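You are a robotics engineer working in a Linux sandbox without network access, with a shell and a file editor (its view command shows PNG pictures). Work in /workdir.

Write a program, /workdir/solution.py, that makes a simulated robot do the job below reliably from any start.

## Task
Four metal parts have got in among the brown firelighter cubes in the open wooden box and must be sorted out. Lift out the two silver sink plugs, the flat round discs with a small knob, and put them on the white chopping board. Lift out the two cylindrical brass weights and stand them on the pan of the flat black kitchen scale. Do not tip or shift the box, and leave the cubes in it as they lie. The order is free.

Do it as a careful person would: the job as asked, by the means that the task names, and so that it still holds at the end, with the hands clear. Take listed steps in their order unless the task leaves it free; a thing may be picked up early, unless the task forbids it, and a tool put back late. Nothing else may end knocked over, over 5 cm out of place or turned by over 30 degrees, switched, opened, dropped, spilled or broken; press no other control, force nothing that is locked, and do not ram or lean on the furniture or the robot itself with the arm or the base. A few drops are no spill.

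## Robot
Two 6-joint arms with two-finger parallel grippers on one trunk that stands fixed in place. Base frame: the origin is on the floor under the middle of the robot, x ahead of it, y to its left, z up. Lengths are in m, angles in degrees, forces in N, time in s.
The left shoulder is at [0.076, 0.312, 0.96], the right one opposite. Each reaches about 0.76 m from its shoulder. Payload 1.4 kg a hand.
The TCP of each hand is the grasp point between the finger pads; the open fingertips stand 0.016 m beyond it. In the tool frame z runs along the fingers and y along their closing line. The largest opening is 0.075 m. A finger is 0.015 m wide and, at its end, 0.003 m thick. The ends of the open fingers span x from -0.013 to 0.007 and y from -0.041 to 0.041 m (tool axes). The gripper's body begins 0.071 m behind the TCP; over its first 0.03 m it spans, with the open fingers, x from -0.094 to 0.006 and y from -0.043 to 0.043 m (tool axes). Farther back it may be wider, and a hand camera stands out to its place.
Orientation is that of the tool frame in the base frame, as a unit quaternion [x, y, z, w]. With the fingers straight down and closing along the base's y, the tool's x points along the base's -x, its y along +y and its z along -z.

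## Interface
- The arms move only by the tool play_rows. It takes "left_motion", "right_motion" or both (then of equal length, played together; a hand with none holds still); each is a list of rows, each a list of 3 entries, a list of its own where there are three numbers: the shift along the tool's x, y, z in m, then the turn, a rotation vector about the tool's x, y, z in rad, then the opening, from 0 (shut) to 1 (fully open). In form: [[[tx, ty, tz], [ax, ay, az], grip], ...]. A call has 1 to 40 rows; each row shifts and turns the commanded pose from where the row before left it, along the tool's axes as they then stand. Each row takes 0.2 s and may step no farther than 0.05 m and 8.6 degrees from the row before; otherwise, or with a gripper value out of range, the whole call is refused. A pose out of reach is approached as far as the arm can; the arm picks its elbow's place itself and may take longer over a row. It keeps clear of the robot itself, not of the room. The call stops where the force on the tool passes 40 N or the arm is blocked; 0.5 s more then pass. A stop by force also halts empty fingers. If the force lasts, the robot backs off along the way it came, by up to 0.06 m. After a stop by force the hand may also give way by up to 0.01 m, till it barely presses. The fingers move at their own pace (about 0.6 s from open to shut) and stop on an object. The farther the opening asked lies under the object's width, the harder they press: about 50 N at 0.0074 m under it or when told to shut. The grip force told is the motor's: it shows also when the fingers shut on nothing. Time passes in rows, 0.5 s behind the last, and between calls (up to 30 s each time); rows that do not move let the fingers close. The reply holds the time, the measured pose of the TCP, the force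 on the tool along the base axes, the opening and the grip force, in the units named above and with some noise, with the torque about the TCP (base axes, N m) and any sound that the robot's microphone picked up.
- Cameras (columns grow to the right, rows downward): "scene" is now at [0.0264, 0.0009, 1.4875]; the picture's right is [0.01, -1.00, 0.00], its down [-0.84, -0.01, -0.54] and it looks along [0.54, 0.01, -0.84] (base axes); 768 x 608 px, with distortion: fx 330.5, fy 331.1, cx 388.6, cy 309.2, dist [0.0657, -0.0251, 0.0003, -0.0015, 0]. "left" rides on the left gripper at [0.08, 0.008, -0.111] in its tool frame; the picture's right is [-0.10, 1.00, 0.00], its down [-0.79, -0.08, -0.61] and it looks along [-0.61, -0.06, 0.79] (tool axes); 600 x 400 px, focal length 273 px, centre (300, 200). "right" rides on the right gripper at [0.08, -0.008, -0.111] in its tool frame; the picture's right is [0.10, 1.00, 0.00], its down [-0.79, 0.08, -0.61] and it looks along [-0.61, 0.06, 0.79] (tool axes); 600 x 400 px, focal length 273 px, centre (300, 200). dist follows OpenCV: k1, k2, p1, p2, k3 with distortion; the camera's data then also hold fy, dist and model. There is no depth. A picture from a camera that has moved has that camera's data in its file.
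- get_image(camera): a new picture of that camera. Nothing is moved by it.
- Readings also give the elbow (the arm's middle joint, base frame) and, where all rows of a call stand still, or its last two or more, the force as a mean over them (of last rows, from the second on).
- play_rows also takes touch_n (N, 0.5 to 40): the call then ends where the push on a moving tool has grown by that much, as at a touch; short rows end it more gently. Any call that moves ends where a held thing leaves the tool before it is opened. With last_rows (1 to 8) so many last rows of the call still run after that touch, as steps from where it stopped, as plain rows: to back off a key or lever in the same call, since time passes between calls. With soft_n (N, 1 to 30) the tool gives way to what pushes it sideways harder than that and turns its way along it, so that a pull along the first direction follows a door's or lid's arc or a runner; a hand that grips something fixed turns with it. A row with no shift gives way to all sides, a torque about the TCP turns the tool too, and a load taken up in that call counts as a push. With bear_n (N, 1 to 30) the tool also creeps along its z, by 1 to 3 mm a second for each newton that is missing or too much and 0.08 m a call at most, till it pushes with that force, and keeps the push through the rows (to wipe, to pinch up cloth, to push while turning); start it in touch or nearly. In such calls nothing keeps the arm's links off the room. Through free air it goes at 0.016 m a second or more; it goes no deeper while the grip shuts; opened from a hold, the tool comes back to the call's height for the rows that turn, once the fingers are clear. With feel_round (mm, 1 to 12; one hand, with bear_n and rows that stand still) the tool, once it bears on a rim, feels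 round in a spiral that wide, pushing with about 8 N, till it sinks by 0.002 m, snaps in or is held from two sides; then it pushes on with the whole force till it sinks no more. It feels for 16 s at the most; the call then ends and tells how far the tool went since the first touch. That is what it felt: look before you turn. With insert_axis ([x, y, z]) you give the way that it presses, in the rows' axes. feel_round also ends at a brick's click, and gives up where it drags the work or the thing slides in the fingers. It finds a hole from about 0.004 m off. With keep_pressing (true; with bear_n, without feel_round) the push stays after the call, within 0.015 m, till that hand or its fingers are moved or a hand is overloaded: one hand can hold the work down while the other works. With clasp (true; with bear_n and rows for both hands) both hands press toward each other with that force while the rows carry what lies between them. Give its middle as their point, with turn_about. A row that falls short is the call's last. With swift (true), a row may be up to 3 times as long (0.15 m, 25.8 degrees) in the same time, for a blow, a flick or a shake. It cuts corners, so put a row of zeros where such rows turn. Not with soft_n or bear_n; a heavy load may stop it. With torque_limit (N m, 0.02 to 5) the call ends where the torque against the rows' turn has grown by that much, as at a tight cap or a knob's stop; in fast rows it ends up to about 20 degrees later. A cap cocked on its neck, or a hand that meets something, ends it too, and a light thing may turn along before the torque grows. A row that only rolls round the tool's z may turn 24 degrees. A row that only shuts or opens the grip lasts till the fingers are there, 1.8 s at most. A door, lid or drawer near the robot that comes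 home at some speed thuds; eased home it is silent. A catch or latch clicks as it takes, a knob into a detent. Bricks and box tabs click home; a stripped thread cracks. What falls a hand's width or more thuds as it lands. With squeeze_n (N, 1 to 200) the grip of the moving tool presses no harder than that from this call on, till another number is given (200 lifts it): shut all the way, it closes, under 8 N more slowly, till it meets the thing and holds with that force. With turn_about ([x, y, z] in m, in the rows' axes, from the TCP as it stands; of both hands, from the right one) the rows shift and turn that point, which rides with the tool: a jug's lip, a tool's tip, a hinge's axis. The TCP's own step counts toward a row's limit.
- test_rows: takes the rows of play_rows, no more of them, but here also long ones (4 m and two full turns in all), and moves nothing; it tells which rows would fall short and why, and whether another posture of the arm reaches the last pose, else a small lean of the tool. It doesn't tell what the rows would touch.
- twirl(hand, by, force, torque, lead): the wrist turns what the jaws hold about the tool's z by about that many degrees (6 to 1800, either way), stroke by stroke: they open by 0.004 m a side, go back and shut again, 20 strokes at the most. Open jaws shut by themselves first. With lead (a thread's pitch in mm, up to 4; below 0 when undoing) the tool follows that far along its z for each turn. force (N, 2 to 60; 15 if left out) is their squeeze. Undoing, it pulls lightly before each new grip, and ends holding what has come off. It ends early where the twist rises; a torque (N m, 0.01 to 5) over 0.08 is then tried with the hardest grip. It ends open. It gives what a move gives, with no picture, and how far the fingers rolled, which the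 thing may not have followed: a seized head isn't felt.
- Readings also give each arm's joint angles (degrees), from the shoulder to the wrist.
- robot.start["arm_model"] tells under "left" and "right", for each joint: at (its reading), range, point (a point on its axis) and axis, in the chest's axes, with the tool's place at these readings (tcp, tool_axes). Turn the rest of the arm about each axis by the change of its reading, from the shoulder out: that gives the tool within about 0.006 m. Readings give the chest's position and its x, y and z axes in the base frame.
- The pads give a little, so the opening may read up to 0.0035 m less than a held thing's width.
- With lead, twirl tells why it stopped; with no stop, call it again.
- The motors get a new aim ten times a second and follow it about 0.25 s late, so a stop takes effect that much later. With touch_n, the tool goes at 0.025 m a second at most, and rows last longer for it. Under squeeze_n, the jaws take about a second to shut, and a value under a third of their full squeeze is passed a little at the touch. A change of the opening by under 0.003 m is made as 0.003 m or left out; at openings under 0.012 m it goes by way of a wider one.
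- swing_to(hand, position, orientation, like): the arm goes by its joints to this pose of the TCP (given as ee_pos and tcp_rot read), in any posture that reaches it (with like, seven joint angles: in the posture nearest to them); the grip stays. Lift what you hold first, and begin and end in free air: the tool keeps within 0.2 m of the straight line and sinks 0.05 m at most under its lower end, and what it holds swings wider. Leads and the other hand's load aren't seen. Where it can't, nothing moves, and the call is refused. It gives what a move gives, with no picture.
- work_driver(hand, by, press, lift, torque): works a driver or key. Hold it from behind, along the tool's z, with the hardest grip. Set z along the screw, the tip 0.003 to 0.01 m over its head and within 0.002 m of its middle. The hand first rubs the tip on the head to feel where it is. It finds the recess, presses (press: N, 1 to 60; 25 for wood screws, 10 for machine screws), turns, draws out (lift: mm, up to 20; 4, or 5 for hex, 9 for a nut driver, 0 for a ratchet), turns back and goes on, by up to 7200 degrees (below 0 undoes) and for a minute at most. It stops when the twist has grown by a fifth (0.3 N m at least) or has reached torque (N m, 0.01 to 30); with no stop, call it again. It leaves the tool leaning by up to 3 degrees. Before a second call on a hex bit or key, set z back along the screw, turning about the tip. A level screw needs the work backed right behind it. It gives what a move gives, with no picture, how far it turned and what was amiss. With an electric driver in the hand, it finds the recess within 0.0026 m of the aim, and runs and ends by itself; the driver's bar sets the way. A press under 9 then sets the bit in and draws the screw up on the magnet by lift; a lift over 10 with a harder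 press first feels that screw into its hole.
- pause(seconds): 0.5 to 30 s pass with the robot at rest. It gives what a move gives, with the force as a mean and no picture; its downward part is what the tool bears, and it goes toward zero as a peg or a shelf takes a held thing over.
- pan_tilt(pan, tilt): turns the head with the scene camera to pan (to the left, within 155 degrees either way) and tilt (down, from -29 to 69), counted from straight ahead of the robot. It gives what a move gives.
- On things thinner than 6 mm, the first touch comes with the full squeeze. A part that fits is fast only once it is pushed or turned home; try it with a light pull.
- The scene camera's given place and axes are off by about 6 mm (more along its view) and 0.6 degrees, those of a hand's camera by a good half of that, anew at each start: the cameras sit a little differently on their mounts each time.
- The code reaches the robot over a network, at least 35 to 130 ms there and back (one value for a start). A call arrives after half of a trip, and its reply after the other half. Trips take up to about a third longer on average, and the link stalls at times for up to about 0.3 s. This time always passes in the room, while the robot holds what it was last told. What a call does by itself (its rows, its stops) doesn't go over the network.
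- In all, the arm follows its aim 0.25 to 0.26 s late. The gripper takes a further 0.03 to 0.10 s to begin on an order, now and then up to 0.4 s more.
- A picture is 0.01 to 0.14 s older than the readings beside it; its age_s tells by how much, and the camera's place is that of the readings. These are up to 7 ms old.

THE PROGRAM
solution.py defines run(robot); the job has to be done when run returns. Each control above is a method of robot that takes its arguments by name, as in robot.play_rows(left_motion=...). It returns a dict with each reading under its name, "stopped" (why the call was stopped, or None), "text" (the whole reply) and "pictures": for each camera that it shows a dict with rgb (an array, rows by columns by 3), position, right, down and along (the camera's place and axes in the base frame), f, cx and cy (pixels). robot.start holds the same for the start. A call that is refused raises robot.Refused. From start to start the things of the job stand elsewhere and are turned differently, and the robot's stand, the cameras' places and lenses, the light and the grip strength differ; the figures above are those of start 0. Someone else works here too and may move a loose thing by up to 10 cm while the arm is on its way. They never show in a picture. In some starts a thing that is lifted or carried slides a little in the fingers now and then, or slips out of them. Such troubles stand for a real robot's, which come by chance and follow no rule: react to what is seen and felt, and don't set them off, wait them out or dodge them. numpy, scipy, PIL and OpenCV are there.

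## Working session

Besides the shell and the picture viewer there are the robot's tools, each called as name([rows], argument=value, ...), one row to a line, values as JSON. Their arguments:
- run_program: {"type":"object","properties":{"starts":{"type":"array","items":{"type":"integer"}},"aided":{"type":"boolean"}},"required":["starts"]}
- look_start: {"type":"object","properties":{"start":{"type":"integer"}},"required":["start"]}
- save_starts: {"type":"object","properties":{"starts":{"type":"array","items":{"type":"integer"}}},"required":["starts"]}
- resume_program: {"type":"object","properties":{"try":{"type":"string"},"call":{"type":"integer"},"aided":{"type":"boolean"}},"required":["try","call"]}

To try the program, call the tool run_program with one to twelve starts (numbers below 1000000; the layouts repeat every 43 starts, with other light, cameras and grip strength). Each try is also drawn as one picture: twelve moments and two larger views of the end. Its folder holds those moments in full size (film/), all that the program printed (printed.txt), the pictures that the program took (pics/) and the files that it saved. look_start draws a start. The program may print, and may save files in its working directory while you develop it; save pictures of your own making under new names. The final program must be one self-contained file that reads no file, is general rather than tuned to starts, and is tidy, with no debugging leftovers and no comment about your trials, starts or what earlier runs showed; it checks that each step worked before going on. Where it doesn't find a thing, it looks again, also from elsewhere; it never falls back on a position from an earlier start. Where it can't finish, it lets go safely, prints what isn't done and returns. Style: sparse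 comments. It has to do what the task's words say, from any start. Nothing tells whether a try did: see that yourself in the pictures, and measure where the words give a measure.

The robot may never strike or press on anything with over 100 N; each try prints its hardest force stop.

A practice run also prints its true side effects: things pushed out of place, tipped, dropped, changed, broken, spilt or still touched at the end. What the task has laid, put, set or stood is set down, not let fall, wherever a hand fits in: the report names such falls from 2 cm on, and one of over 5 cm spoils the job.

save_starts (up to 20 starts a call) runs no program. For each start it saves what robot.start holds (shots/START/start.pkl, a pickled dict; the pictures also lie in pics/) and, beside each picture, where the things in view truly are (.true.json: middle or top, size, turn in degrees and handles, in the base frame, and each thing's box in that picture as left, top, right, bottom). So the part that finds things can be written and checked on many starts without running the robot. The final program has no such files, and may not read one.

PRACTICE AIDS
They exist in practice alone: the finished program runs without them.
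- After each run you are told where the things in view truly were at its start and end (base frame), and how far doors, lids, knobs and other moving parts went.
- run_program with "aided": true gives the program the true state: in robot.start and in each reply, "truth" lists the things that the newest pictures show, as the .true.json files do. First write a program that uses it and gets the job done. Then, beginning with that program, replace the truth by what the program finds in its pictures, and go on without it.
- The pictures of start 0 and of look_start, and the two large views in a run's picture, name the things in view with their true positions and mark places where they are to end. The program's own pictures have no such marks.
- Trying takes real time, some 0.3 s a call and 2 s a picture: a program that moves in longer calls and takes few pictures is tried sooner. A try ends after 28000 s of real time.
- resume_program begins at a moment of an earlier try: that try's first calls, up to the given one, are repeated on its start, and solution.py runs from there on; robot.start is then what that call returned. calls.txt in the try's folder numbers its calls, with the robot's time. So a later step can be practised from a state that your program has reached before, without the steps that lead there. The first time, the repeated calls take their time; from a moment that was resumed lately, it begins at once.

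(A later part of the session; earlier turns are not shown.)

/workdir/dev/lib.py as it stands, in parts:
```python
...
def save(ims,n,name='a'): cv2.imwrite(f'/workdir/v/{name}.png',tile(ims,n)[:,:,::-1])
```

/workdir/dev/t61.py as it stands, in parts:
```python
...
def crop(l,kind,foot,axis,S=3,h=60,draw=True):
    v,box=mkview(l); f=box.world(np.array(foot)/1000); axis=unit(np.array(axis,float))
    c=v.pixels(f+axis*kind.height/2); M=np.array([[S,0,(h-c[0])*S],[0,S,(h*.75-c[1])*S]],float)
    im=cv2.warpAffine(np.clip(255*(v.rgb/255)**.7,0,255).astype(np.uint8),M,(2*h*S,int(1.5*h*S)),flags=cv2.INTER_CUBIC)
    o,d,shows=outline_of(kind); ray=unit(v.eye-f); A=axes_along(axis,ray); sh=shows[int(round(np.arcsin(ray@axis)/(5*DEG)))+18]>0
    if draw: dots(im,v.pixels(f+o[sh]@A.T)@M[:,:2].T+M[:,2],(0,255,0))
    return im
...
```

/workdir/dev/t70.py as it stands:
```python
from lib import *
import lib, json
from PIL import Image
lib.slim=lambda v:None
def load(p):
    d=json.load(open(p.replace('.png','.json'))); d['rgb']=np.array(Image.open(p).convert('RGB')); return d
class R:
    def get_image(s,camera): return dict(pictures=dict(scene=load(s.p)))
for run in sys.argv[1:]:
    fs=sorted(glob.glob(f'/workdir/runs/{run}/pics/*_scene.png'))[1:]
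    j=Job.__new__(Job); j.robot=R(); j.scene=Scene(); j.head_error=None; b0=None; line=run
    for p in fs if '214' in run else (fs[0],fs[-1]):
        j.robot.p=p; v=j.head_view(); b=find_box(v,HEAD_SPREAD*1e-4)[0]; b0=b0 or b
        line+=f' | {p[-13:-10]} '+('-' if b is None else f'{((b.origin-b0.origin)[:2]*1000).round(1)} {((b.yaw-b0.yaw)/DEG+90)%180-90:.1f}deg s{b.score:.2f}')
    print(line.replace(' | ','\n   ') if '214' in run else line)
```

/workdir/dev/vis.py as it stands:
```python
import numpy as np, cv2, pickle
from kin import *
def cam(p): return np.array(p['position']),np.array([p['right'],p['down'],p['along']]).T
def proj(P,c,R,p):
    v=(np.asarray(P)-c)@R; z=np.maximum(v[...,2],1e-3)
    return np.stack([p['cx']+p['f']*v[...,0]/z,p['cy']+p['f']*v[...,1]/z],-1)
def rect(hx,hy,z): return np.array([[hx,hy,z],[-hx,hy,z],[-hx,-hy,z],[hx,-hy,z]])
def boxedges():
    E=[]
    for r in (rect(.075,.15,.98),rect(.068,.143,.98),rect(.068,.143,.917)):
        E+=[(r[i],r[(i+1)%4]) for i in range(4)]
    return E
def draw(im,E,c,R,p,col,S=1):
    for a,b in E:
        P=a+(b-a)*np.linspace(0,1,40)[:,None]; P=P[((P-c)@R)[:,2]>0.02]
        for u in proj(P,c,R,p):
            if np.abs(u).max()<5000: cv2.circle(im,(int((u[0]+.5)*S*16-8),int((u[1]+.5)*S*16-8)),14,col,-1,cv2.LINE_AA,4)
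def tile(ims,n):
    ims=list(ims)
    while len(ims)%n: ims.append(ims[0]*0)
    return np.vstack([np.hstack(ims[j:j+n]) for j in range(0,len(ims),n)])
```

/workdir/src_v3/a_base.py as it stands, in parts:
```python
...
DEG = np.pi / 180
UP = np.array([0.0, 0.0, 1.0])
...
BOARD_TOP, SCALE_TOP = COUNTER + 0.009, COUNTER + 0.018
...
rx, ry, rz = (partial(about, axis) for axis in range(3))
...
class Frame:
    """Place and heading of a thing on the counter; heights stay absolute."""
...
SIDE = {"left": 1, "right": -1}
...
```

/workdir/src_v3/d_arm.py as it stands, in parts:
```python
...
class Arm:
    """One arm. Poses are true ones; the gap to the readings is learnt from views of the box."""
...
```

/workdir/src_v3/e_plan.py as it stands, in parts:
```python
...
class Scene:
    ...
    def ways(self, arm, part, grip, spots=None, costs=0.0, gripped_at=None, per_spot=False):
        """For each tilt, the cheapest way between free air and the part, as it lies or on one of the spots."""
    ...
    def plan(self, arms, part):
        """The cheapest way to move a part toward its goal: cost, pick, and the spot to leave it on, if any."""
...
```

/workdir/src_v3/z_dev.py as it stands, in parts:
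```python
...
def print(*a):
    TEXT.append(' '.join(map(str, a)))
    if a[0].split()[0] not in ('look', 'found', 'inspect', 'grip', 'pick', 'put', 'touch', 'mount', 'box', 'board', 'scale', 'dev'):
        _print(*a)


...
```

View /workdir/v/a.png

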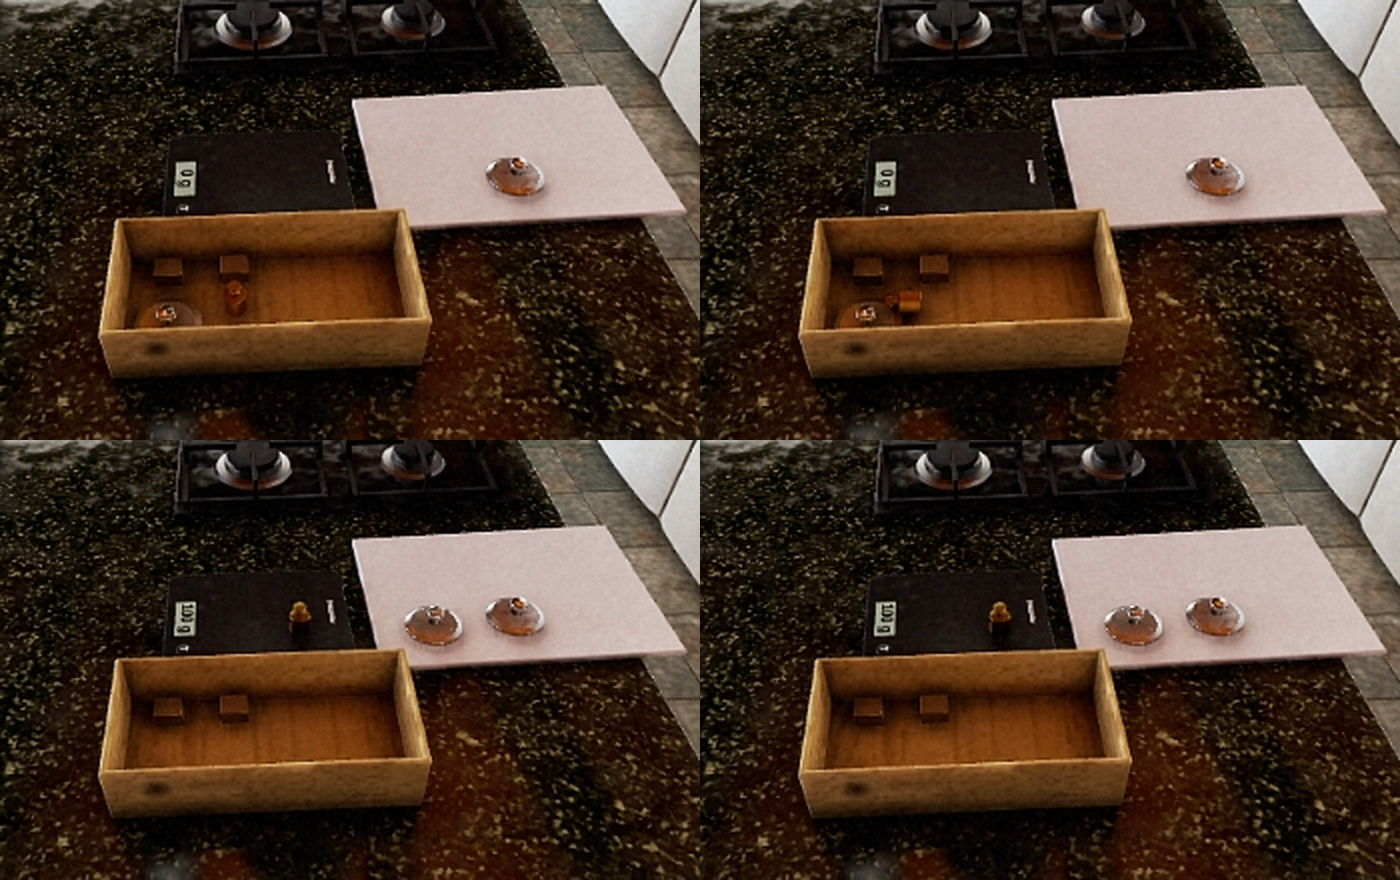

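```bash
cd /workdir; cat > dev/mont.py <<'E'
import sys
from PIL import Image, ImageDraw
run=sys.argv[1]; fs=sys.argv[2:]
import glob
ims=[]
for f in fs:
    p=glob.glob(f'/workdir/runs/{run}/pics/{int(f):03d}_*.png')[0]
    m=Image.open(p).convert('RGB')
    if 'scene' in p: m=m.crop((200,170,620,450)).resize((600,400),Image.LANCZOS)
    else: m=m.rotate(180)
    m=m.point(lambda v:int(255*(v/255)**0.7))
    ImageDraw.Draw(m).text((5,5),p.split('/')[-1],fill=(0,255,0)); ims.append(m)
c=3 if len(ims)>4 else 2
o=Image.new('RGB',(600*c,400*((len(ims)+c-1)//c)))
for i,m in enumerate(ims): o.paste(m,((i%c)*600,(i//c)*400))
o.save('/workdir/v/a.png')
E
python3 dev/mont.py 048_start222 152 155 157 367 369 371
```

```text
(no output)
```

View /workdir/v/a.png

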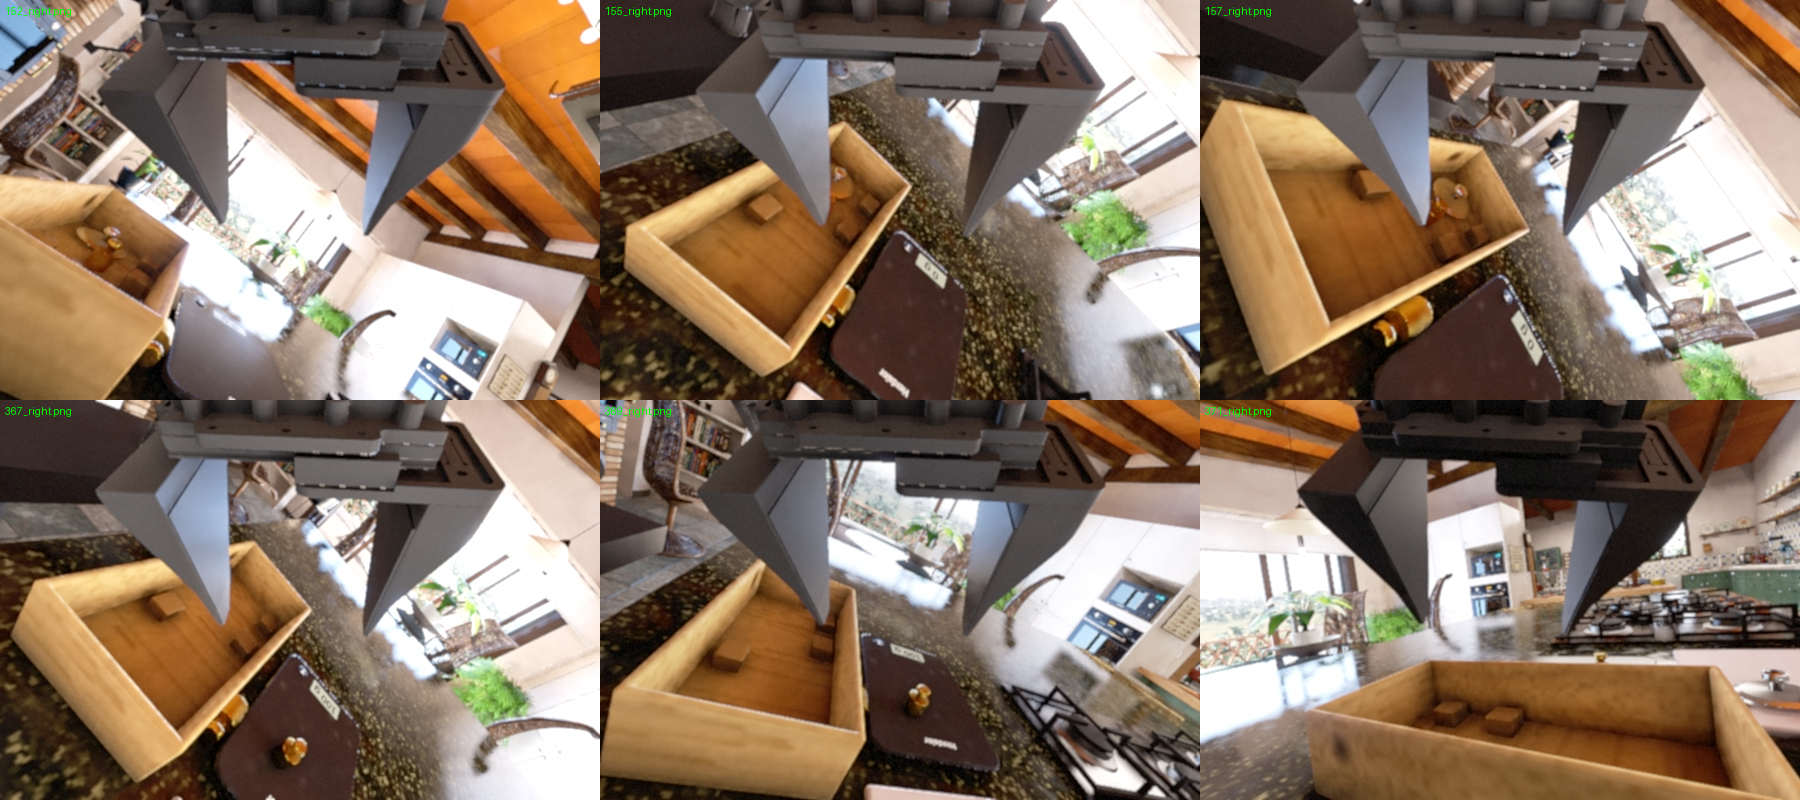

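```bash
cd /workdir; ls runs/048_start228/pics | grep png | tr '\n' ' '; cat src/z_dev.py; cat dev/exp7.py; cat dev/mk6.sh; cat dev/lib.py
```

```text
000_left.png 000_right.png 000_scene.png 007_scene.png 008_scene.png 011_left.png 014_left.png 016_left.png 022_right.png 024_right.png 026_right.png 031_left.png 037_left.png 073_scene.png 076_left.png 080_left.png 082_left.png 086_left.png 088_left.png 090_left.png 095_right.png 098_right.png 100_right.png 105_left.png 110_left.png 147_scene.png 176_scene.png 179_left.png 183_left.png 188_left.png 217_scene.png 244_scene.png 247_right.png 252_left.png 257_left.png 285_scene.png 313_scene.png 316_right.png 319_right.png 325_right.png 359_scene.png 388_scene.png 391_right.png 396_left.png 401_left.png 428_scene.png 431_left.png 433_left.png 435_left.png 439_right.png 441_right.png 443_right.png 446_scene.png 449_left.png 451_left.png 453_left.png 457_right.png 459_right.png 461_right.png 

LOG, STEPS, TEXT, REPLIES = [], [], [], []
_print = print


def print(*a):
    TEXT.append(' '.join(map(str, a)))
    if a[0].split()[0] not in ('look', 'found', 'inspect', 'grip', 'pick', 'put', 'touch', 'mount', 'box', 'board', 'scale', 'dev'):
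        _print(*a)


def slim(v):
    return dict(rgb=v.rgb.astype(np.uint8), eye=v.eye, axes=v.axes, f=v.f, centre=v.centre)


_run = run


def run(robot):
    import pickle, traceback
    try:
        _run(robot)
    except Exception:
        print('dev', traceback.format_exc()); _print(traceback.format_exc().splitlines()[-1][:150])
    out = [dict(l, box=l['box'] and (l['box'].origin, l['box'].yaw)) for l in LOG]
    pickle.dump(dict(looks=out, steps=STEPS), open('log.pkl', 'wb'))
    pickle.dump(REPLIES, open('replies.pkl', 'wb'))
    open('log.txt', 'w').write('\n'.join(TEXT) + '\n')


# ---- development only: begin with parts lying about; their rough places are seeded from the truth
_find_things7, _next_move7 = Job.find_things, Job.next_move


def truth7(robot):
    return [t for t in robot.get_image(camera='scene').get('truth') or [] if 'centre' in t and ('plug' in t['name'] or 'weight' in t['name'])]


def find7(self):
    _find_things7(self)
    scene = self.scene
    points = scene.floor_places(0.04)
    for arm in self.arms:
        self.survey(arm, points, 2)
    self.park()
    free = list(scene.parts)
    for t in truth7(self.robot):
        kind = PLUG if 'plug' in t['name'] else HEAVY if 'two' in t['name'] else LIGHT
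        part = [p for p in free if p.kind is kind][0]
        free.remove(part)
        c = np.array(t['centre'])
        part.foot, part.axis, part.dropped, part.laid = np.r_[c[:2], scene.ground(c)], UP, t['tilt'] > 3, t['tilt'] < 3
    for p in free:
        p.dropped = True


def next7(self):
    print('dev truth', [(t['name'][:4], t['centre'], t['tilt']) for t in truth7(self.robot)])
    print('dev parts', [(p.kind.name[:5], round(float(p.seen), 2), None if p.foot is None else (p.middle.round(3).tolist(), p.axis.round(2).tolist())) for p in self.scene.parts])
    return _next_move7(self)


def unfold7(self):
    self.set_width(WIDEST)
    self.park()


Job.find_things, Job.next_move, Arm.unfold = find7, next7, unfold7
cd /workdir; src/mk.sh; cat dev/exp6.py >> solution.py; echo "SEED_PART, SEED_CLUE = $1, [$2, $3, 0.93]" >> solution.py; python -c "import solution"
import pickle,sys,glob,time,numpy as np
sys.path.insert(0,'/workdir/dev')
from vis import tile
np.set_printoptions(precision=3,suppress=True,linewidth=160)
LOG=[]
exec(''.join(open(f).read() for f in sorted(glob.glob('/workdir/src/[a-f]_*.py')) if 'job0' not in f))
def mkview(l):
    d=l['view']
    if d['rgb'].ndim<3: d=dict(d,rgb=cv2.imdecode(d['rgb'],1))
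    v=View(dict(rgb=d['rgb'],position=d['eye'],right=d['axes'][:,0],down=d['axes'][:,1],along=d['axes'][:,2],f=272.9,cx=300,cy=200))
    v.free=free_of_fingers(l['hand'],l['width']); return v,Frame(*l['box'])
def dots(im,u,col):
    for p in u.reshape(-1,2):
        if np.abs(p).max()<3000: cv2.circle(im,(int(p[0]*16),int(p[1]*16)),10,col,-1,cv2.LINE_AA,4)
def save(ims,n,name='a'): cv2.imwrite(f'/workdir/v/{name}.png',tile(ims,n)[:,:,::-1])
```

```bash
cd /workdir; cat src/b_see.py
```

```text
# ---------------------------------------------------------------- pictures

def sample(image, pixels):
    shape = pixels.shape[:-1]
    n = int(np.prod(shape))
    table = np.zeros((n // 1024 * 1024 + 1024, 2), np.float32)
    table[:n] = pixels.reshape(-1, 2).clip(-9, 9999)
    values = cv2.remap(image, table.reshape(-1, 1024, 2), None, cv2.INTER_LINEAR)
    return values.reshape((-1,) + image.shape[2:])[:n].reshape(shape + image.shape[2:])


def blur(image, sigma):
    return cv2.GaussianBlur(image, (0, 0), sigma)


class View:
    """An undistorted picture and its camera's pose."""

    def __init__(self, picture):
        self.rgb = picture["rgb"].astype(np.float32)
        self.eye = np.array(picture["position"], float)
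        u, _, vt = np.linalg.svd(np.array([picture[k] for k in ("right", "down", "along")], float).T)
        self.axes = u @ vt
        self.f, self.centre = picture["f"], np.array([picture["cx"], picture["cy"]], float)
        if "dist" in picture:
            ideal = np.array([[self.f, 0, self.centre[0]], [0, self.f, self.centre[1]], [0, 0, 1]])
            real = ideal.copy()
            real[1, 1] = picture.get("fy", self.f)
            maps = cv2.initUndistortRectifyMap(real, np.array(picture["dist"], float), None, ideal,
                                               self.rgb.shape[1::-1], cv2.CV_32FC1)
            self.rgb = cv2.remap(self.rgb, *maps, cv2.INTER_CUBIC).clip(0, 255)
        self.free = np.zeros(self.rgb.shape[:2], np.float32)
        self.free[2:-2, 2:-2] = 1
        r, g, b = cv2.split(blur(self.rgb, 0.8))
        brown = np.clip(((r - b) / (r + 20) - 0.2) / 0.3, 0, 1) * np.clip((r - g) / (0.08 * r + 3), 0, 1)
        vivid = 0.8 * float(np.percentile(np.r_[(r - b)[brown > 0.9], 40], 90))
        self.wood = brown * np.clip((r - b) / vivid, 0, 1)
        self.light = np.log(blur(self.rgb, 0.6).mean(2) + 10)
        deep = blur(np.log((r + 8) / (b + 8)), 2)
        self.depth_of_colour = deep - np.median(np.r_[deep[brown > 0.9], 1]).astype(np.float32)
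        self.tensors, self.fitted = {}, False

    def pixels(self, points):
        v = (points - self.eye) @ self.axes
        return self.centre + self.f * v[..., :2] / np.maximum(v[..., 2:], 1e-3)

    def normals(self, points, along):
        u = self.pixels(points)
        t = unit(self.pixels(points + 1e-4 * along) - u)
        return u, np.stack([-t[..., 1], t[..., 0]], -1)


# ---------------------------------------------------------------- box, board and scale

def search(feature, score, period):
    """Best Frame for a score made of a feature's means over rectangles, seen from above."""
    middle, yaws = np.array([0.6, 0.0]), np.arange(0, period, 4) * DEG
    for step, reach, slack in ((0.005, 0.9, 0.65), (0.0015, 0.27, 0.015)):
        g = np.arange(-round(reach / step), round(reach / step) + 1) * step
        plane = grid(g, g).reshape(len(g), len(g), 2)
        above = feature(middle + plane)
        allowed = (np.linalg.norm(plane, axis=2) < slack)
        best = (-np.inf, None)
        for yaw in yaws:
            turn = cv2.getRotationMatrix2D((len(g) // 2, len(g) // 2), -yaw / DEG, 1)
            turned = cv2.warpAffine(above, turn, above.shape[:2])

            def mean(x, y, hx, hy):
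                size = (2 * int(hy / step) + 1, 2 * int(hx / step) + 1)
                return np.roll(cv2.blur(turned, size), (-round(x / step), -round(y / step)), (0, 1))

            xy = middle + plane @ rz(yaw)[:2, :2].T
            values = np.where(allowed & (np.abs(xy[..., 0] - 0.6) < 0.35), score(mean), -np.inf)
            k = np.unravel_index(values.argmax(), values.shape)
            if values[k] > best[0]:
                best = (values[k], Frame(xy[k], yaw, values[k]))
        if best[1] is None:
            break
        middle, yaws = best[1].origin[:2], best[1].yaw + np.arange(-3, 3.1, 0.75) * DEG
    return best


def at_height(view, image, xy, z):
    return sample(image, view.pixels(np.dstack([xy, np.full(xy.shape[:2], z)])))


def side_steps(mean, half, band):
    """How much a feature rises into a rectangle across each of its sides."""
    hx, hy = half
    return np.array([mean(s * (hx - band), 0, band, hy) - mean(s * (hx + band), 0, band, hy) for s in (-1, 1)]
                    + [mean(0, s * (hy - band), hx, band) - mean(0, s * (hy + band), hx, band) for s in (-1, 1)])


def find_box(view, camera_spread):
    """The box, and the turn and shift of the camera that its known shape asks for."""
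    def feature(xy):
        return np.minimum(at_height(view, view.wood, xy, RIM), at_height(view, view.wood, xy, COUNTER))

    value, box = search(feature, lambda mean: mean(0, 0, *BOX) + side_steps(mean, BOX, 0.01).mean(0), 180)
    if value < 0.6:
        return None, None
    pivot = box.origin + RIM * UP
    A = np.eye(6)
    A[3:, :3] = np.cross(np.eye(3), pivot - view.eye).T
    box_spread = np.diag(np.array([1e-4, 1e-4, 5 * DEG, 0.03, 0.03, 1e-4]) ** 2)
    spread = A @ camera_spread @ A.T + box_spread
    x, _, share, _ = fit_box(view, box, pivot, spread, (6, 4, 3, 3))
    print("box", round(float(value), 2), round(share, 2))  # DEV
    if share < 0.74:
        return None, None
    y = np.linalg.solve(spread, x)
    moved = box_spread @ y
    return Frame(pivot - moved[3:], box.yaw - moved[2], share), camera_spread @ A.T @ y


def find_board(view):
    white = np.log(blur(view.rgb, 0.7).min(2) + 25)

    def score(mean):
        steps = np.clip(side_steps(mean, BOARD, 0.008), -1, 1.5)
        return steps.mean(0) + steps.min(0) + mean(0, 0, *BOARD) - np.log(255)

    value, board = search(lambda xy: at_height(view, white, xy, BOARD_TOP), score, 180)
    print("board", round(float(value), 2))  # DEV
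    return board if value > 0.7 else None


def find_scale(view):
    pale = np.log(blur(view.rgb, 0.6)[..., 1:].min(2) + 20)

    def score(mean):
        pan = mean(*PAN_MIDDLE[:2], 0.04, 0.06)
        around = [mean(0, -0.062, 0.032, 0.007), mean(0, -0.106, 0.032, 0.004),
                  mean(0.039, -0.0855, 0.005, 0.013), mean(-0.039, -0.0855, 0.005, 0.013)]
        display = mean(0, -0.0855, 0.031, 0.013) - np.maximum(np.max(around, 0), pan)
        beside = np.maximum(mean(0, 0.077, 0.03, 0.005), mean(0, 0.103, 0.03, 0.005))
        logo = mean(0, 0.09, 0.022, 0.004) - np.maximum(beside, pan)
        return np.minimum(display, 2 * logo) + 0.5 * (display + logo)

    value, scale = search(lambda xy: at_height(view, pale, xy, SCALE_TOP), score, 360)
    print("scale", round(float(value), 2))  # DEV
    return scale if value > 1.3 else None


FOOT, SKYLINE, LIP, CORNER = range(4)


def box_edges(box, eye):
    """Points on the box's visible rounded edges, with directions, wood sides and kinds."""
    eye, half, radius = box.local(eye), np.array([0.0746, 0.15]), 0.0028
    rows = []

    def add(a, za, b, zb, inward, kind):
        a, b = np.r_[a, za], np.r_[b, zb]
        n = round(np.linalg.norm(b - a) / 0.005)
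        side = unit(np.cross(b - a, a - eye))
        side *= np.sign(side @ inward)
        points = a + (b - a) * np.linspace(0.08, 0.92, n)[:, None] - radius * side
        rows.append(np.hstack([points, np.tile(np.r_[unit(b - a), side, kind], (n, 1))]))

    corners = np.array([[1, 1], [-1, 1], [-1, -1], [1, -1]])
    faces = (corners + np.roll(corners, -1, 0)) / 2
    beyond = faces @ eye[:2] - np.abs(faces) @ BOX
    outer, inner = half - radius, half - 0.0074 + radius
    low, high = COUNTER + radius - 0.0004, RIM - radius + 0.0003
    for i, face in enumerate(faces):
        a, b = corners[i], corners[(i + 1) % 4]
        if beyond[i] > 0:
            add(a * outer, low, b * outer, low, np.r_[-face, 1], FOOT)
        else:
            add(a * outer, high, b * outer, high, np.r_[-face, -1], SKYLINE)
        if beyond[i] > -WALL:
            add(a * inner, high, b * inner, high, np.r_[face, -1], LIP)
        if (beyond[i] > 0) != (beyond[i - 1] > 0):
            add(a * outer, COUNTER, a * outer, RIM, np.r_[-a, 0], CORNER)
    e = np.vstack(rows)
    return box.world(e[:, :3]), e[:, 3:6] @ box.axes.T, e[:, 6:9] @ box.axes.T, e[:, 9]


def edges_in_view(view, box):
    points, along, inward, kinds = box_edges(box, view.eye)
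    u, n = view.normals(points, along)
    n *= np.sign(((view.pixels(points + 1e-4 * inward) - u) * n).sum(1))[:, None]
    ahead = (points - view.eye) @ view.axes[:, 2] > 0.03
    return points[ahead], u[ahead], n[ahead], kinds[ahead]


def measure_edges(view, u, n, kinds, reach):
    """Offset along each normal to the likeliest box edge, and the trust in it."""
    s = np.arange(-reach - 4, reach + 4.01, 0.5)
    t = np.stack([-n[:, 1], n[:, 0]], 1)
    pixels = u[:, None, None] + s[:, None, None] * n[:, None, None] + np.array([[-2], [0], [2]]) * t[:, None, None]
    wood, colour, light, free = (sample(im, pixels).mean(2) for im in (view.wood, view.rgb, view.light, view.free))
    k = np.arange(8, len(s) - 8)

    def band(profile, first, last):
        return np.mean([profile[:, k + m] for m in range(first, last + 1)], 0)

    slope = np.linalg.norm(colour[:, 2:] - colour[:, :-2], axis=2)
    sharp = np.sqrt(slope[:, k - 1] / (np.linalg.norm(colour[:, k], axis=2) + 40))
    into_wood = np.clip(band(wood, 3, 8) - band(wood, -8, -3), 0, 1)
    onto_lip = np.clip(2 * (band(light, 2, 4) - band(light, -4, -2)), 0, 1) * band(wood, 2, 5)
    value = np.where((kinds == LIP)[:, None], onto_lip, into_wood) * sharp
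    value *= (band(free, -7, 7) > 0.99) * np.exp(-0.5 * (s[k] / reach) ** 2)
    window = k[value.argmax(1)][:, None] + np.arange(-4, 5)
    peak = np.take_along_axis(slope, window - 1, 1)
    peak = np.clip(peak - 0.5 * peak.max(1, keepdims=True), 0, None) + 1e-9
    top = value.max(1)
    return (s[window] * peak).sum(1) / peak.sum(1), np.clip(top / 0.15, 0, 1) * (top > 0.03)


def likely_turns(view, box, count):
    """Turns of the camera that lay the box's outline on the wood in the picture."""
    _, u, n, kinds = edges_in_view(view, box)
    u, n = u[kinds != LIP], n[kinds != LIP]
    rays = np.c_[(u - view.centre) / view.f, np.ones(len(u))]
    angles = np.arange(-8, 8.1, 0.8)
    turns = grid(angles, angles, np.arange(-6, 7, 3)) * DEG
    v = np.einsum("kji,nj->kni", Rotation.from_rotvec(turns).as_matrix(), rays)
    u = view.centre + view.f * v[..., :2] / v[..., 2:]
    wood = blur(view.wood, 2)
    free = sample(view.free, u + 5 * n) * sample(view.free, u - 5 * n)
    value = ((sample(wood, u + 5 * n) - sample(wood, u - 5 * n) - 0.1) * free).sum(1)
    for _ in range(count):
        best = turns[value.argmax()]
        value[np.linalg.norm(turns - best, axis=1) < 2.9 * DEG] = -np.inf
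        yield view.axes @ best


def fit_box(view, box, pivot, spread, reaches, start=np.zeros(6)):
    """Turn about the pivot and shift that fit the camera to the box; the view is left as it was.

    Also gives the fit's information matrix, and the share and number of edge points that agree.
    """
    eye, axes, prior, x = view.eye, view.axes, np.linalg.inv(spread), start

    def place():
        view.axes, view.eye = rot(x[:3]) @ axes, pivot + rot(x[:3]) @ (eye - pivot) + x[3:]

    for reach in reaches:
        place()
        points, u, n, kinds = edges_in_view(view, box)
        offset, trust = measure_edges(view, u, n, kinds, reach)
        target, seen = u + offset[:, None] * n, sample(view.free, u) > 0.99
        for _ in range(5):
            place()
            u = view.pixels(points)
            miss = ((target - u) * n).sum(1)
            depth = np.maximum((points - view.eye) @ view.axes[:, 2:], 0.02)
            g = np.c_[view.f * n, -((u - view.centre) * n).sum(1)] / depth @ view.axes.T
            J = -np.c_[np.cross(points - pivot - x[3:], g), g]
            weight = trust * np.where(kinds == FOOT, 0.4, 1) / (1 + (miss / (0.2 * reach)) ** 2) ** 2 / 4
            information = J.T @ (weight[:, None] * J)
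            x = x + np.linalg.solve(information + prior, J.T @ (weight * miss) - prior @ x)
    view.eye, view.axes = eye, axes
    agreeing = ((np.abs(miss) < 1.3) & (trust > 0.1)).sum()
    return x, information, agreeing / max(1, seen.sum()), agreeing
```

```bash
cd /workdir; md5sum solution.py; python3 dev/mont.py 048_start228 396 401 428 431 433 435 439 441 443
```

```text
acd6b7f40f3ce825776184ffaf4a71db  solution.py
```

View /workdir/v/a.png

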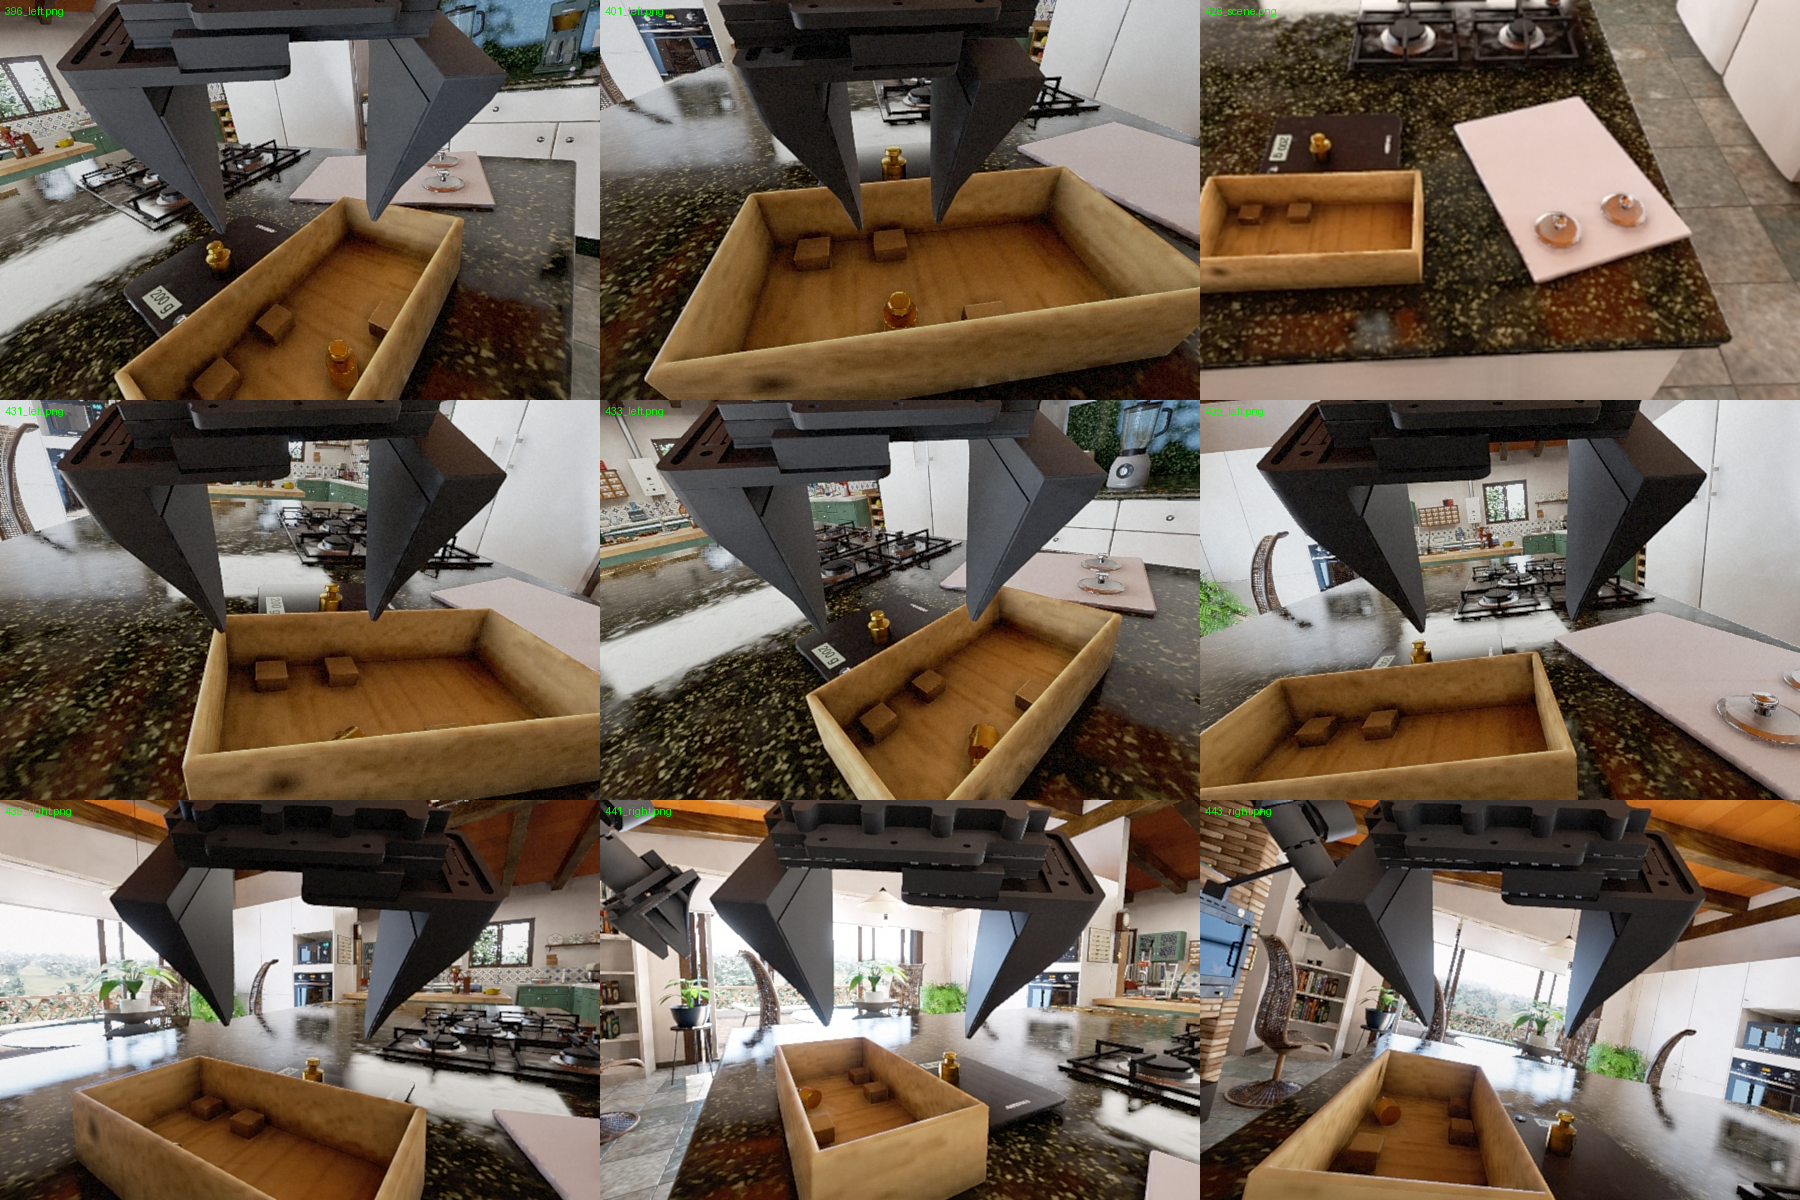

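```bash
cd /workdir; cat dev/exp6.py; cat dev/t69.py | head -40; cat dev/layouts.py | head -20; ls dev/*.pkl; sed -n 385,426p runs/048_start228/calls.txt | tr '\n' ';'; nproc
```

```text
# ---- development only: begin after a slip; only the fallen part is handled
_find_things, _next_move = Job.find_things, Job.next_move


def find6(self):
    _find_things(self)
    scene = self.scene
    if SEED_PART >= 0:
        part = scene.parts[SEED_PART]
        part.dropped = True
        self.search()
    else:
        self.search()
        part = [p for p in scene.parts if not p.seen][0]
        part.dropped = True
        self.clues = [np.array(SEED_CLUE)]
    self.target = part


def next6(self):
    scene = self.scene
    print('dev parts', [(p.kind.name, round(p.seen, 2), None if p.foot is None else (p.foot.round(3).tolist(), p.axis.round(2).tolist())) for p in scene.parts])
    fallen = [p for p in scene.parts if p.seen and not p.upright]
    if fallen:
        self.target = fallen[0]
    if scene.done(self.target):
        return False
    for p in scene.parts:
        if p is not self.target:
            p.failures = MOST_FAILURES
    return _next_move(self)


Job.find_things, Job.next_move = find6, next6
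_unfold = Arm.unfold


def unfold6(self):
    self.set_width(WIDEST)
    self.park()


Arm.unfold = unfold6
from t20 import *
import lib
for i in (12,19,34):
    s=scene(i); print(i,'box',s.box.origin.round(3)[:2],round(s.box.yaw/DEG),'pan',s.scale.world(PAN_MIDDLE).round(3)[:2])
    for p,n in zip(s.parts,('p1','p2','H','L')):
        line=f'   {n} {p.foot.round(3)[:2]} dist '+' '.join(f'{np.linalg.norm((p.foot-arm_base(h))[:2]):.3f}' for h in SIDE)
        for a in arms:
            for gi,g in enumerate(p.kind.grips):
                w=s.ways(a,p,g); u=s.ways(a,p,g,*s.goal_spots(p.kind))
                rng=lambda ws:f'{min(x.angle for x in ws)/DEG:.0f}-{max(x.angle for x in ws)/DEG:.0f}' if ws else '-'
                if w: line+=f' | {a.hand[0]}{gi} pick {rng(w)} put {rng(u)}'
        print(line,flush=True)
import json,numpy as np,pickle
def layout(i):
    t=json.load(open(f'/workdir/shots/{i}/pics/000_scene.true.json'))['things']
    d={}
    for o in t:
        if o['name']=='kindling box': d['box']=(np.array(o['centre'][:2]),o['yaw'])
        if o['name']=='chopping board' and 'centre' in o: d['board']=(np.array(o['centre'][:2]),o['yaw'])
        if o['name']=='chopping board' and 'top' in o: d['board_top']=(np.array(o['top'][:2]),o['yaw'])
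        if o['name']=='kitchen scale pan': d['pan']=(np.array(o['top'][:2]),o['yaw'])
    return d,t
if __name__=='__main__':
    for i in range(33,43):
        d,t=layout(i); print(i,d,[o['name'] for o in t] if 'box' not in d else '')
dev/fallen.pkl
dev/fing.pkl
dev/res1.pkl
dev/upright.pkl
385 559.2 s play_rows;386 561.0 s play_rows;387 562.1 s play_rows;388 563.0 s play_rows;389 564.0 s play_rows;390 564.9 s play_rows;391 565.7 s play_rows;392 568.4 s play_rows;393 568.5 s get_image;394 570.8 s play_rows;395 573.1 s play_rows;396 573.1 s get_image;397 575.1 s play_rows;398 575.1 s get_image;399 578.2 s play_rows;400 578.3 s get_image;401 581.3 s play_rows;402 582.0 s play_rows;403 586.7 s play_rows;404 586.7 s get_image;405 588.6 s play_rows;406 588.6 s get_image;407 590.3 s play_rows;408 590.4 s get_image;409 606.6 s play_rows;410 606.6 s get_image;411 608.5 s play_rows;412 611.0 s play_rows;413 611.0 s get_image;414 614.1 s play_rows;415 614.2 s get_image;416 615.3 s play_rows;417 615.4 s get_image;418 619.1 s play_rows;419 619.9 s play_rows;420 624.1 s play_rows;421 624.2 s get_image;422 625.9 s play_rows;423 625.9 s get_image;424 627.6 s play_rows;425 627.7 s get_image;426 641.1 s play_rows;2
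```

```bash
cd /workdir/dev; cat > t80.py <<'E'
from lib import *
import lib
class FR:
    start=pickle.load(open(sorted(glob.glob('/workdir/shots/*/start.pkl'))[0],'rb'))
def mkscene(box,board,scale):
    s=Scene(); s.box=Frame(box[:2],box[2]*DEG); s.board=Frame(board[:2],board[2]*DEG); s.scale=Frame(scale[:2],scale[2]*DEG); return s
arms=[Arm(FR,h) for h in SIDE]
if __name__=='__main__':
    s=mkscene((0.49,0.196,0),(0.61,-0.178,107),(0.68,0.196,180))
    p=s.parts[3]
    s.parts[2].foot,s.parts[2].axis,s.parts[2].seen=np.array([0.652,0.208,SCALE_TOP]),UP,1
    for yaw in range(0,360,30):
        ax=rz(yaw*DEG)[:,0]
        p.axis,p.foot,p.seen,p.dropped=ax,np.array([0.445,0.251,0.929])-ax*0.018,1,True
        t=time.time()
        picks=[w for g in p.kind.grips for a in arms for w in s.ways(a,p,g)]
        c,w,spot=s.plan(arms,p)
        print(yaw,len(picks),[ (w.arm.hand,w.grip.height,round(w.angle/DEG),round(w.cost,1)) for w in sorted(picks,key=lambda w:w.cost)[:2]],round(c,1),spot,round(time.time()-t,1))
E
python3 t80.py
```

```text
0 36 [('left', 0.037, 102, np.float64(0.5)), ('left', 0.037, 100, np.float64(0.5))] 19.9 None 9.5
30 27 [('left', 0.037, 94, np.float64(0.9)), ('left', 0.037, 96, np.float64(0.9))] 19.5 None 9.2
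60 2 [('left', 0.037, 91, np.float64(13.6)), ('left', 0.037, 94, np.float64(14.1))] 31.6 None 8.8
90 0 [] inf None 2.0
120 0 [] inf None 1.9
150 25 [('left', 0.0145, -88, np.float64(4.3)), ('left', 0.0145, -86, np.float64(4.6))] 36.2 [ 0.53   0.001  0.922 -0.574 -0.819  0.   ] 9.2
180 27 [('left', 0.0145, -82, np.float64(0.0)), ('left', 0.0145, -84, np.float64(0.1))] 30.1 [ 0.53   0.001  0.922 -0.574 -0.819  0.   ] 9.6
210 14 [('left', 0.0145, -88, np.float64(4.3)), ('left', 0.0145, -86, np.float64(4.8))] 37.2 [ 0.53   0.001  0.922 -0.574 -0.819  0.   ] 9.5
240 0 [] inf None 2.2
270 0 [] inf None 2.1
300 3 [('left', 0.037, 91, np.float64(13.5)), ('left', 0.037, 94, np.float64(13.6))] 31.7 None 9.1
330 32 [('left', 0.037, 96, np.float64(0.7)), ('left', 0.037, 98, np.float64(0.7))] 19.6 None 9.6
```

```bash
cd /workdir; cat runs/047_start214/printed.txt | cut -c1-160; ls runs/047_start214/pics | grep png | sed 's/.png//' | tr '\n' ' '; echo; cat runs/047_start215/printed.txt| cut -c1-160; ls runs/047_start215/pics | grep png | sed 's/.png//' | tr '\n' ' '; cd dev; python3 t70.py 047_start214 | grep -v '^box'
```

```text
The plug has to be tried again: it is not in the fingers.
The small weight has to be tried again: the right arm stopped: stopped in row 3 (right hand): the held thing left the tool; the commanded pose is now the measur
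The small weight has to be tried again: the hand is blocked.
The small weight has to be tried again: it is not in the fingers.
The box has moved.
The small weight has to be tried again: the hand is blocked.
The small weight has to be tried again: the hand is blocked.
000_left 000_right 000_scene 007_scene 008_scene 012_left 014_left 017_left 022_right 025_right 027_right 031_right 037_right 069_scene 072_right 076_right 078_right 083_left 086_left 088_left 093_right 095_right 098_right 102_right 108_right 145_scene 174_scene 177_right 181_right 186_right 215_scene 244_scene 247_right 250_right 256_right 291_scene 319_scene 322_right 325_right 330_right 359_scene 362_left 364_left 366_left 370_right 372_right 375_right 379_left 381_left 384_left 389_left 410_scene 413_right 415_right 417_right 421_left 424_left 426_left 431_left 466_scene 469_right 471_right 473_right 477_left 480_left 482_left 487_left 508_scene 511_right 513_right 515_right 519_left 521_left 523_left 529_left 549_scene 552_right 554_right 556_right 560_left 562_left 564_left 570_left 604_scene 633_scene 636_right 639_right 644_right 672_scene 697_scene 700_right 703_right 705_right 
The plug has to be tried again: the right arm stopped: stopped in row 10 (right hand): the held thing left the tool; the commanded pose is now the measured one.
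Not done: a plug is not on the board.
Not done: a plug is not on the board.
000_left 000_right 000_scene 007_scene 008_scene 011_left 014_left 016_left 018_left 024_right 026_right 029_right 034_left 040_left 079_scene 109_scene 112_left 116_left 121_left 151_scene 180_scene 183_left 187_left 192_left 225_scene 253_scene 256_right 261_left 266_left 295_scene 320_scene 323_left 327_right 333_right 362_scene 365_right 368_right 370_right 373_right 375_right 377_right 381_right 383_right 385_right 388_right 390_right 392_right 397_left 399_left 401_left 405_right 407_right 409_right 412_scene 415_right 417_right 419_right 422_right 424_right 426_right 431_left 433_left 435_left 439_right 441_right 443_right 445_right 448_scene 451_right 453_right 455_right 458_right 460_right 462_right 467_left 469_left 471_left 475_right 477_right 479_right 047_start214
   007 [0. 0.] 0.0deg s1.00
   008 [ 0. -0.] 0.0deg s1.00
   069 [ 0.1 -0. ] 0.0deg s1.00
   145 [0.1 0. ] -0.1deg s0.99
   174 [0.2 0.1] -0.0deg s1.00
   215 [0.1 0.1] -0.0deg s0.99
   244 [0.  0.1] -0.0deg s0.99
   291 [0.  0.1] -0.1deg s0.99
   319 [0.1 0. ] -0.0deg s1.00
   359 [0.1 0.1] -0.0deg s1.00
   410 [0.2 0.1] -0.0deg s1.00
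   466 [-1.8 10.5] 0.3deg s1.00
   508 [-1.8 10.5] 0.2deg s1.00
   549 [-1.7 10.5] 0.2deg s1.00
   604 -
   633 [-1.2 10.8] 0.1deg s1.00
   672 [-1.3 10.7] 0.1deg s0.98
   697 [-1.2 10.9] 0.1deg s1.00
```

```bash
cd /workdir; python3 dev/mont.py 047_start214 359 379 381 384 389 410 421 431 466
```

```text
(no output)
```

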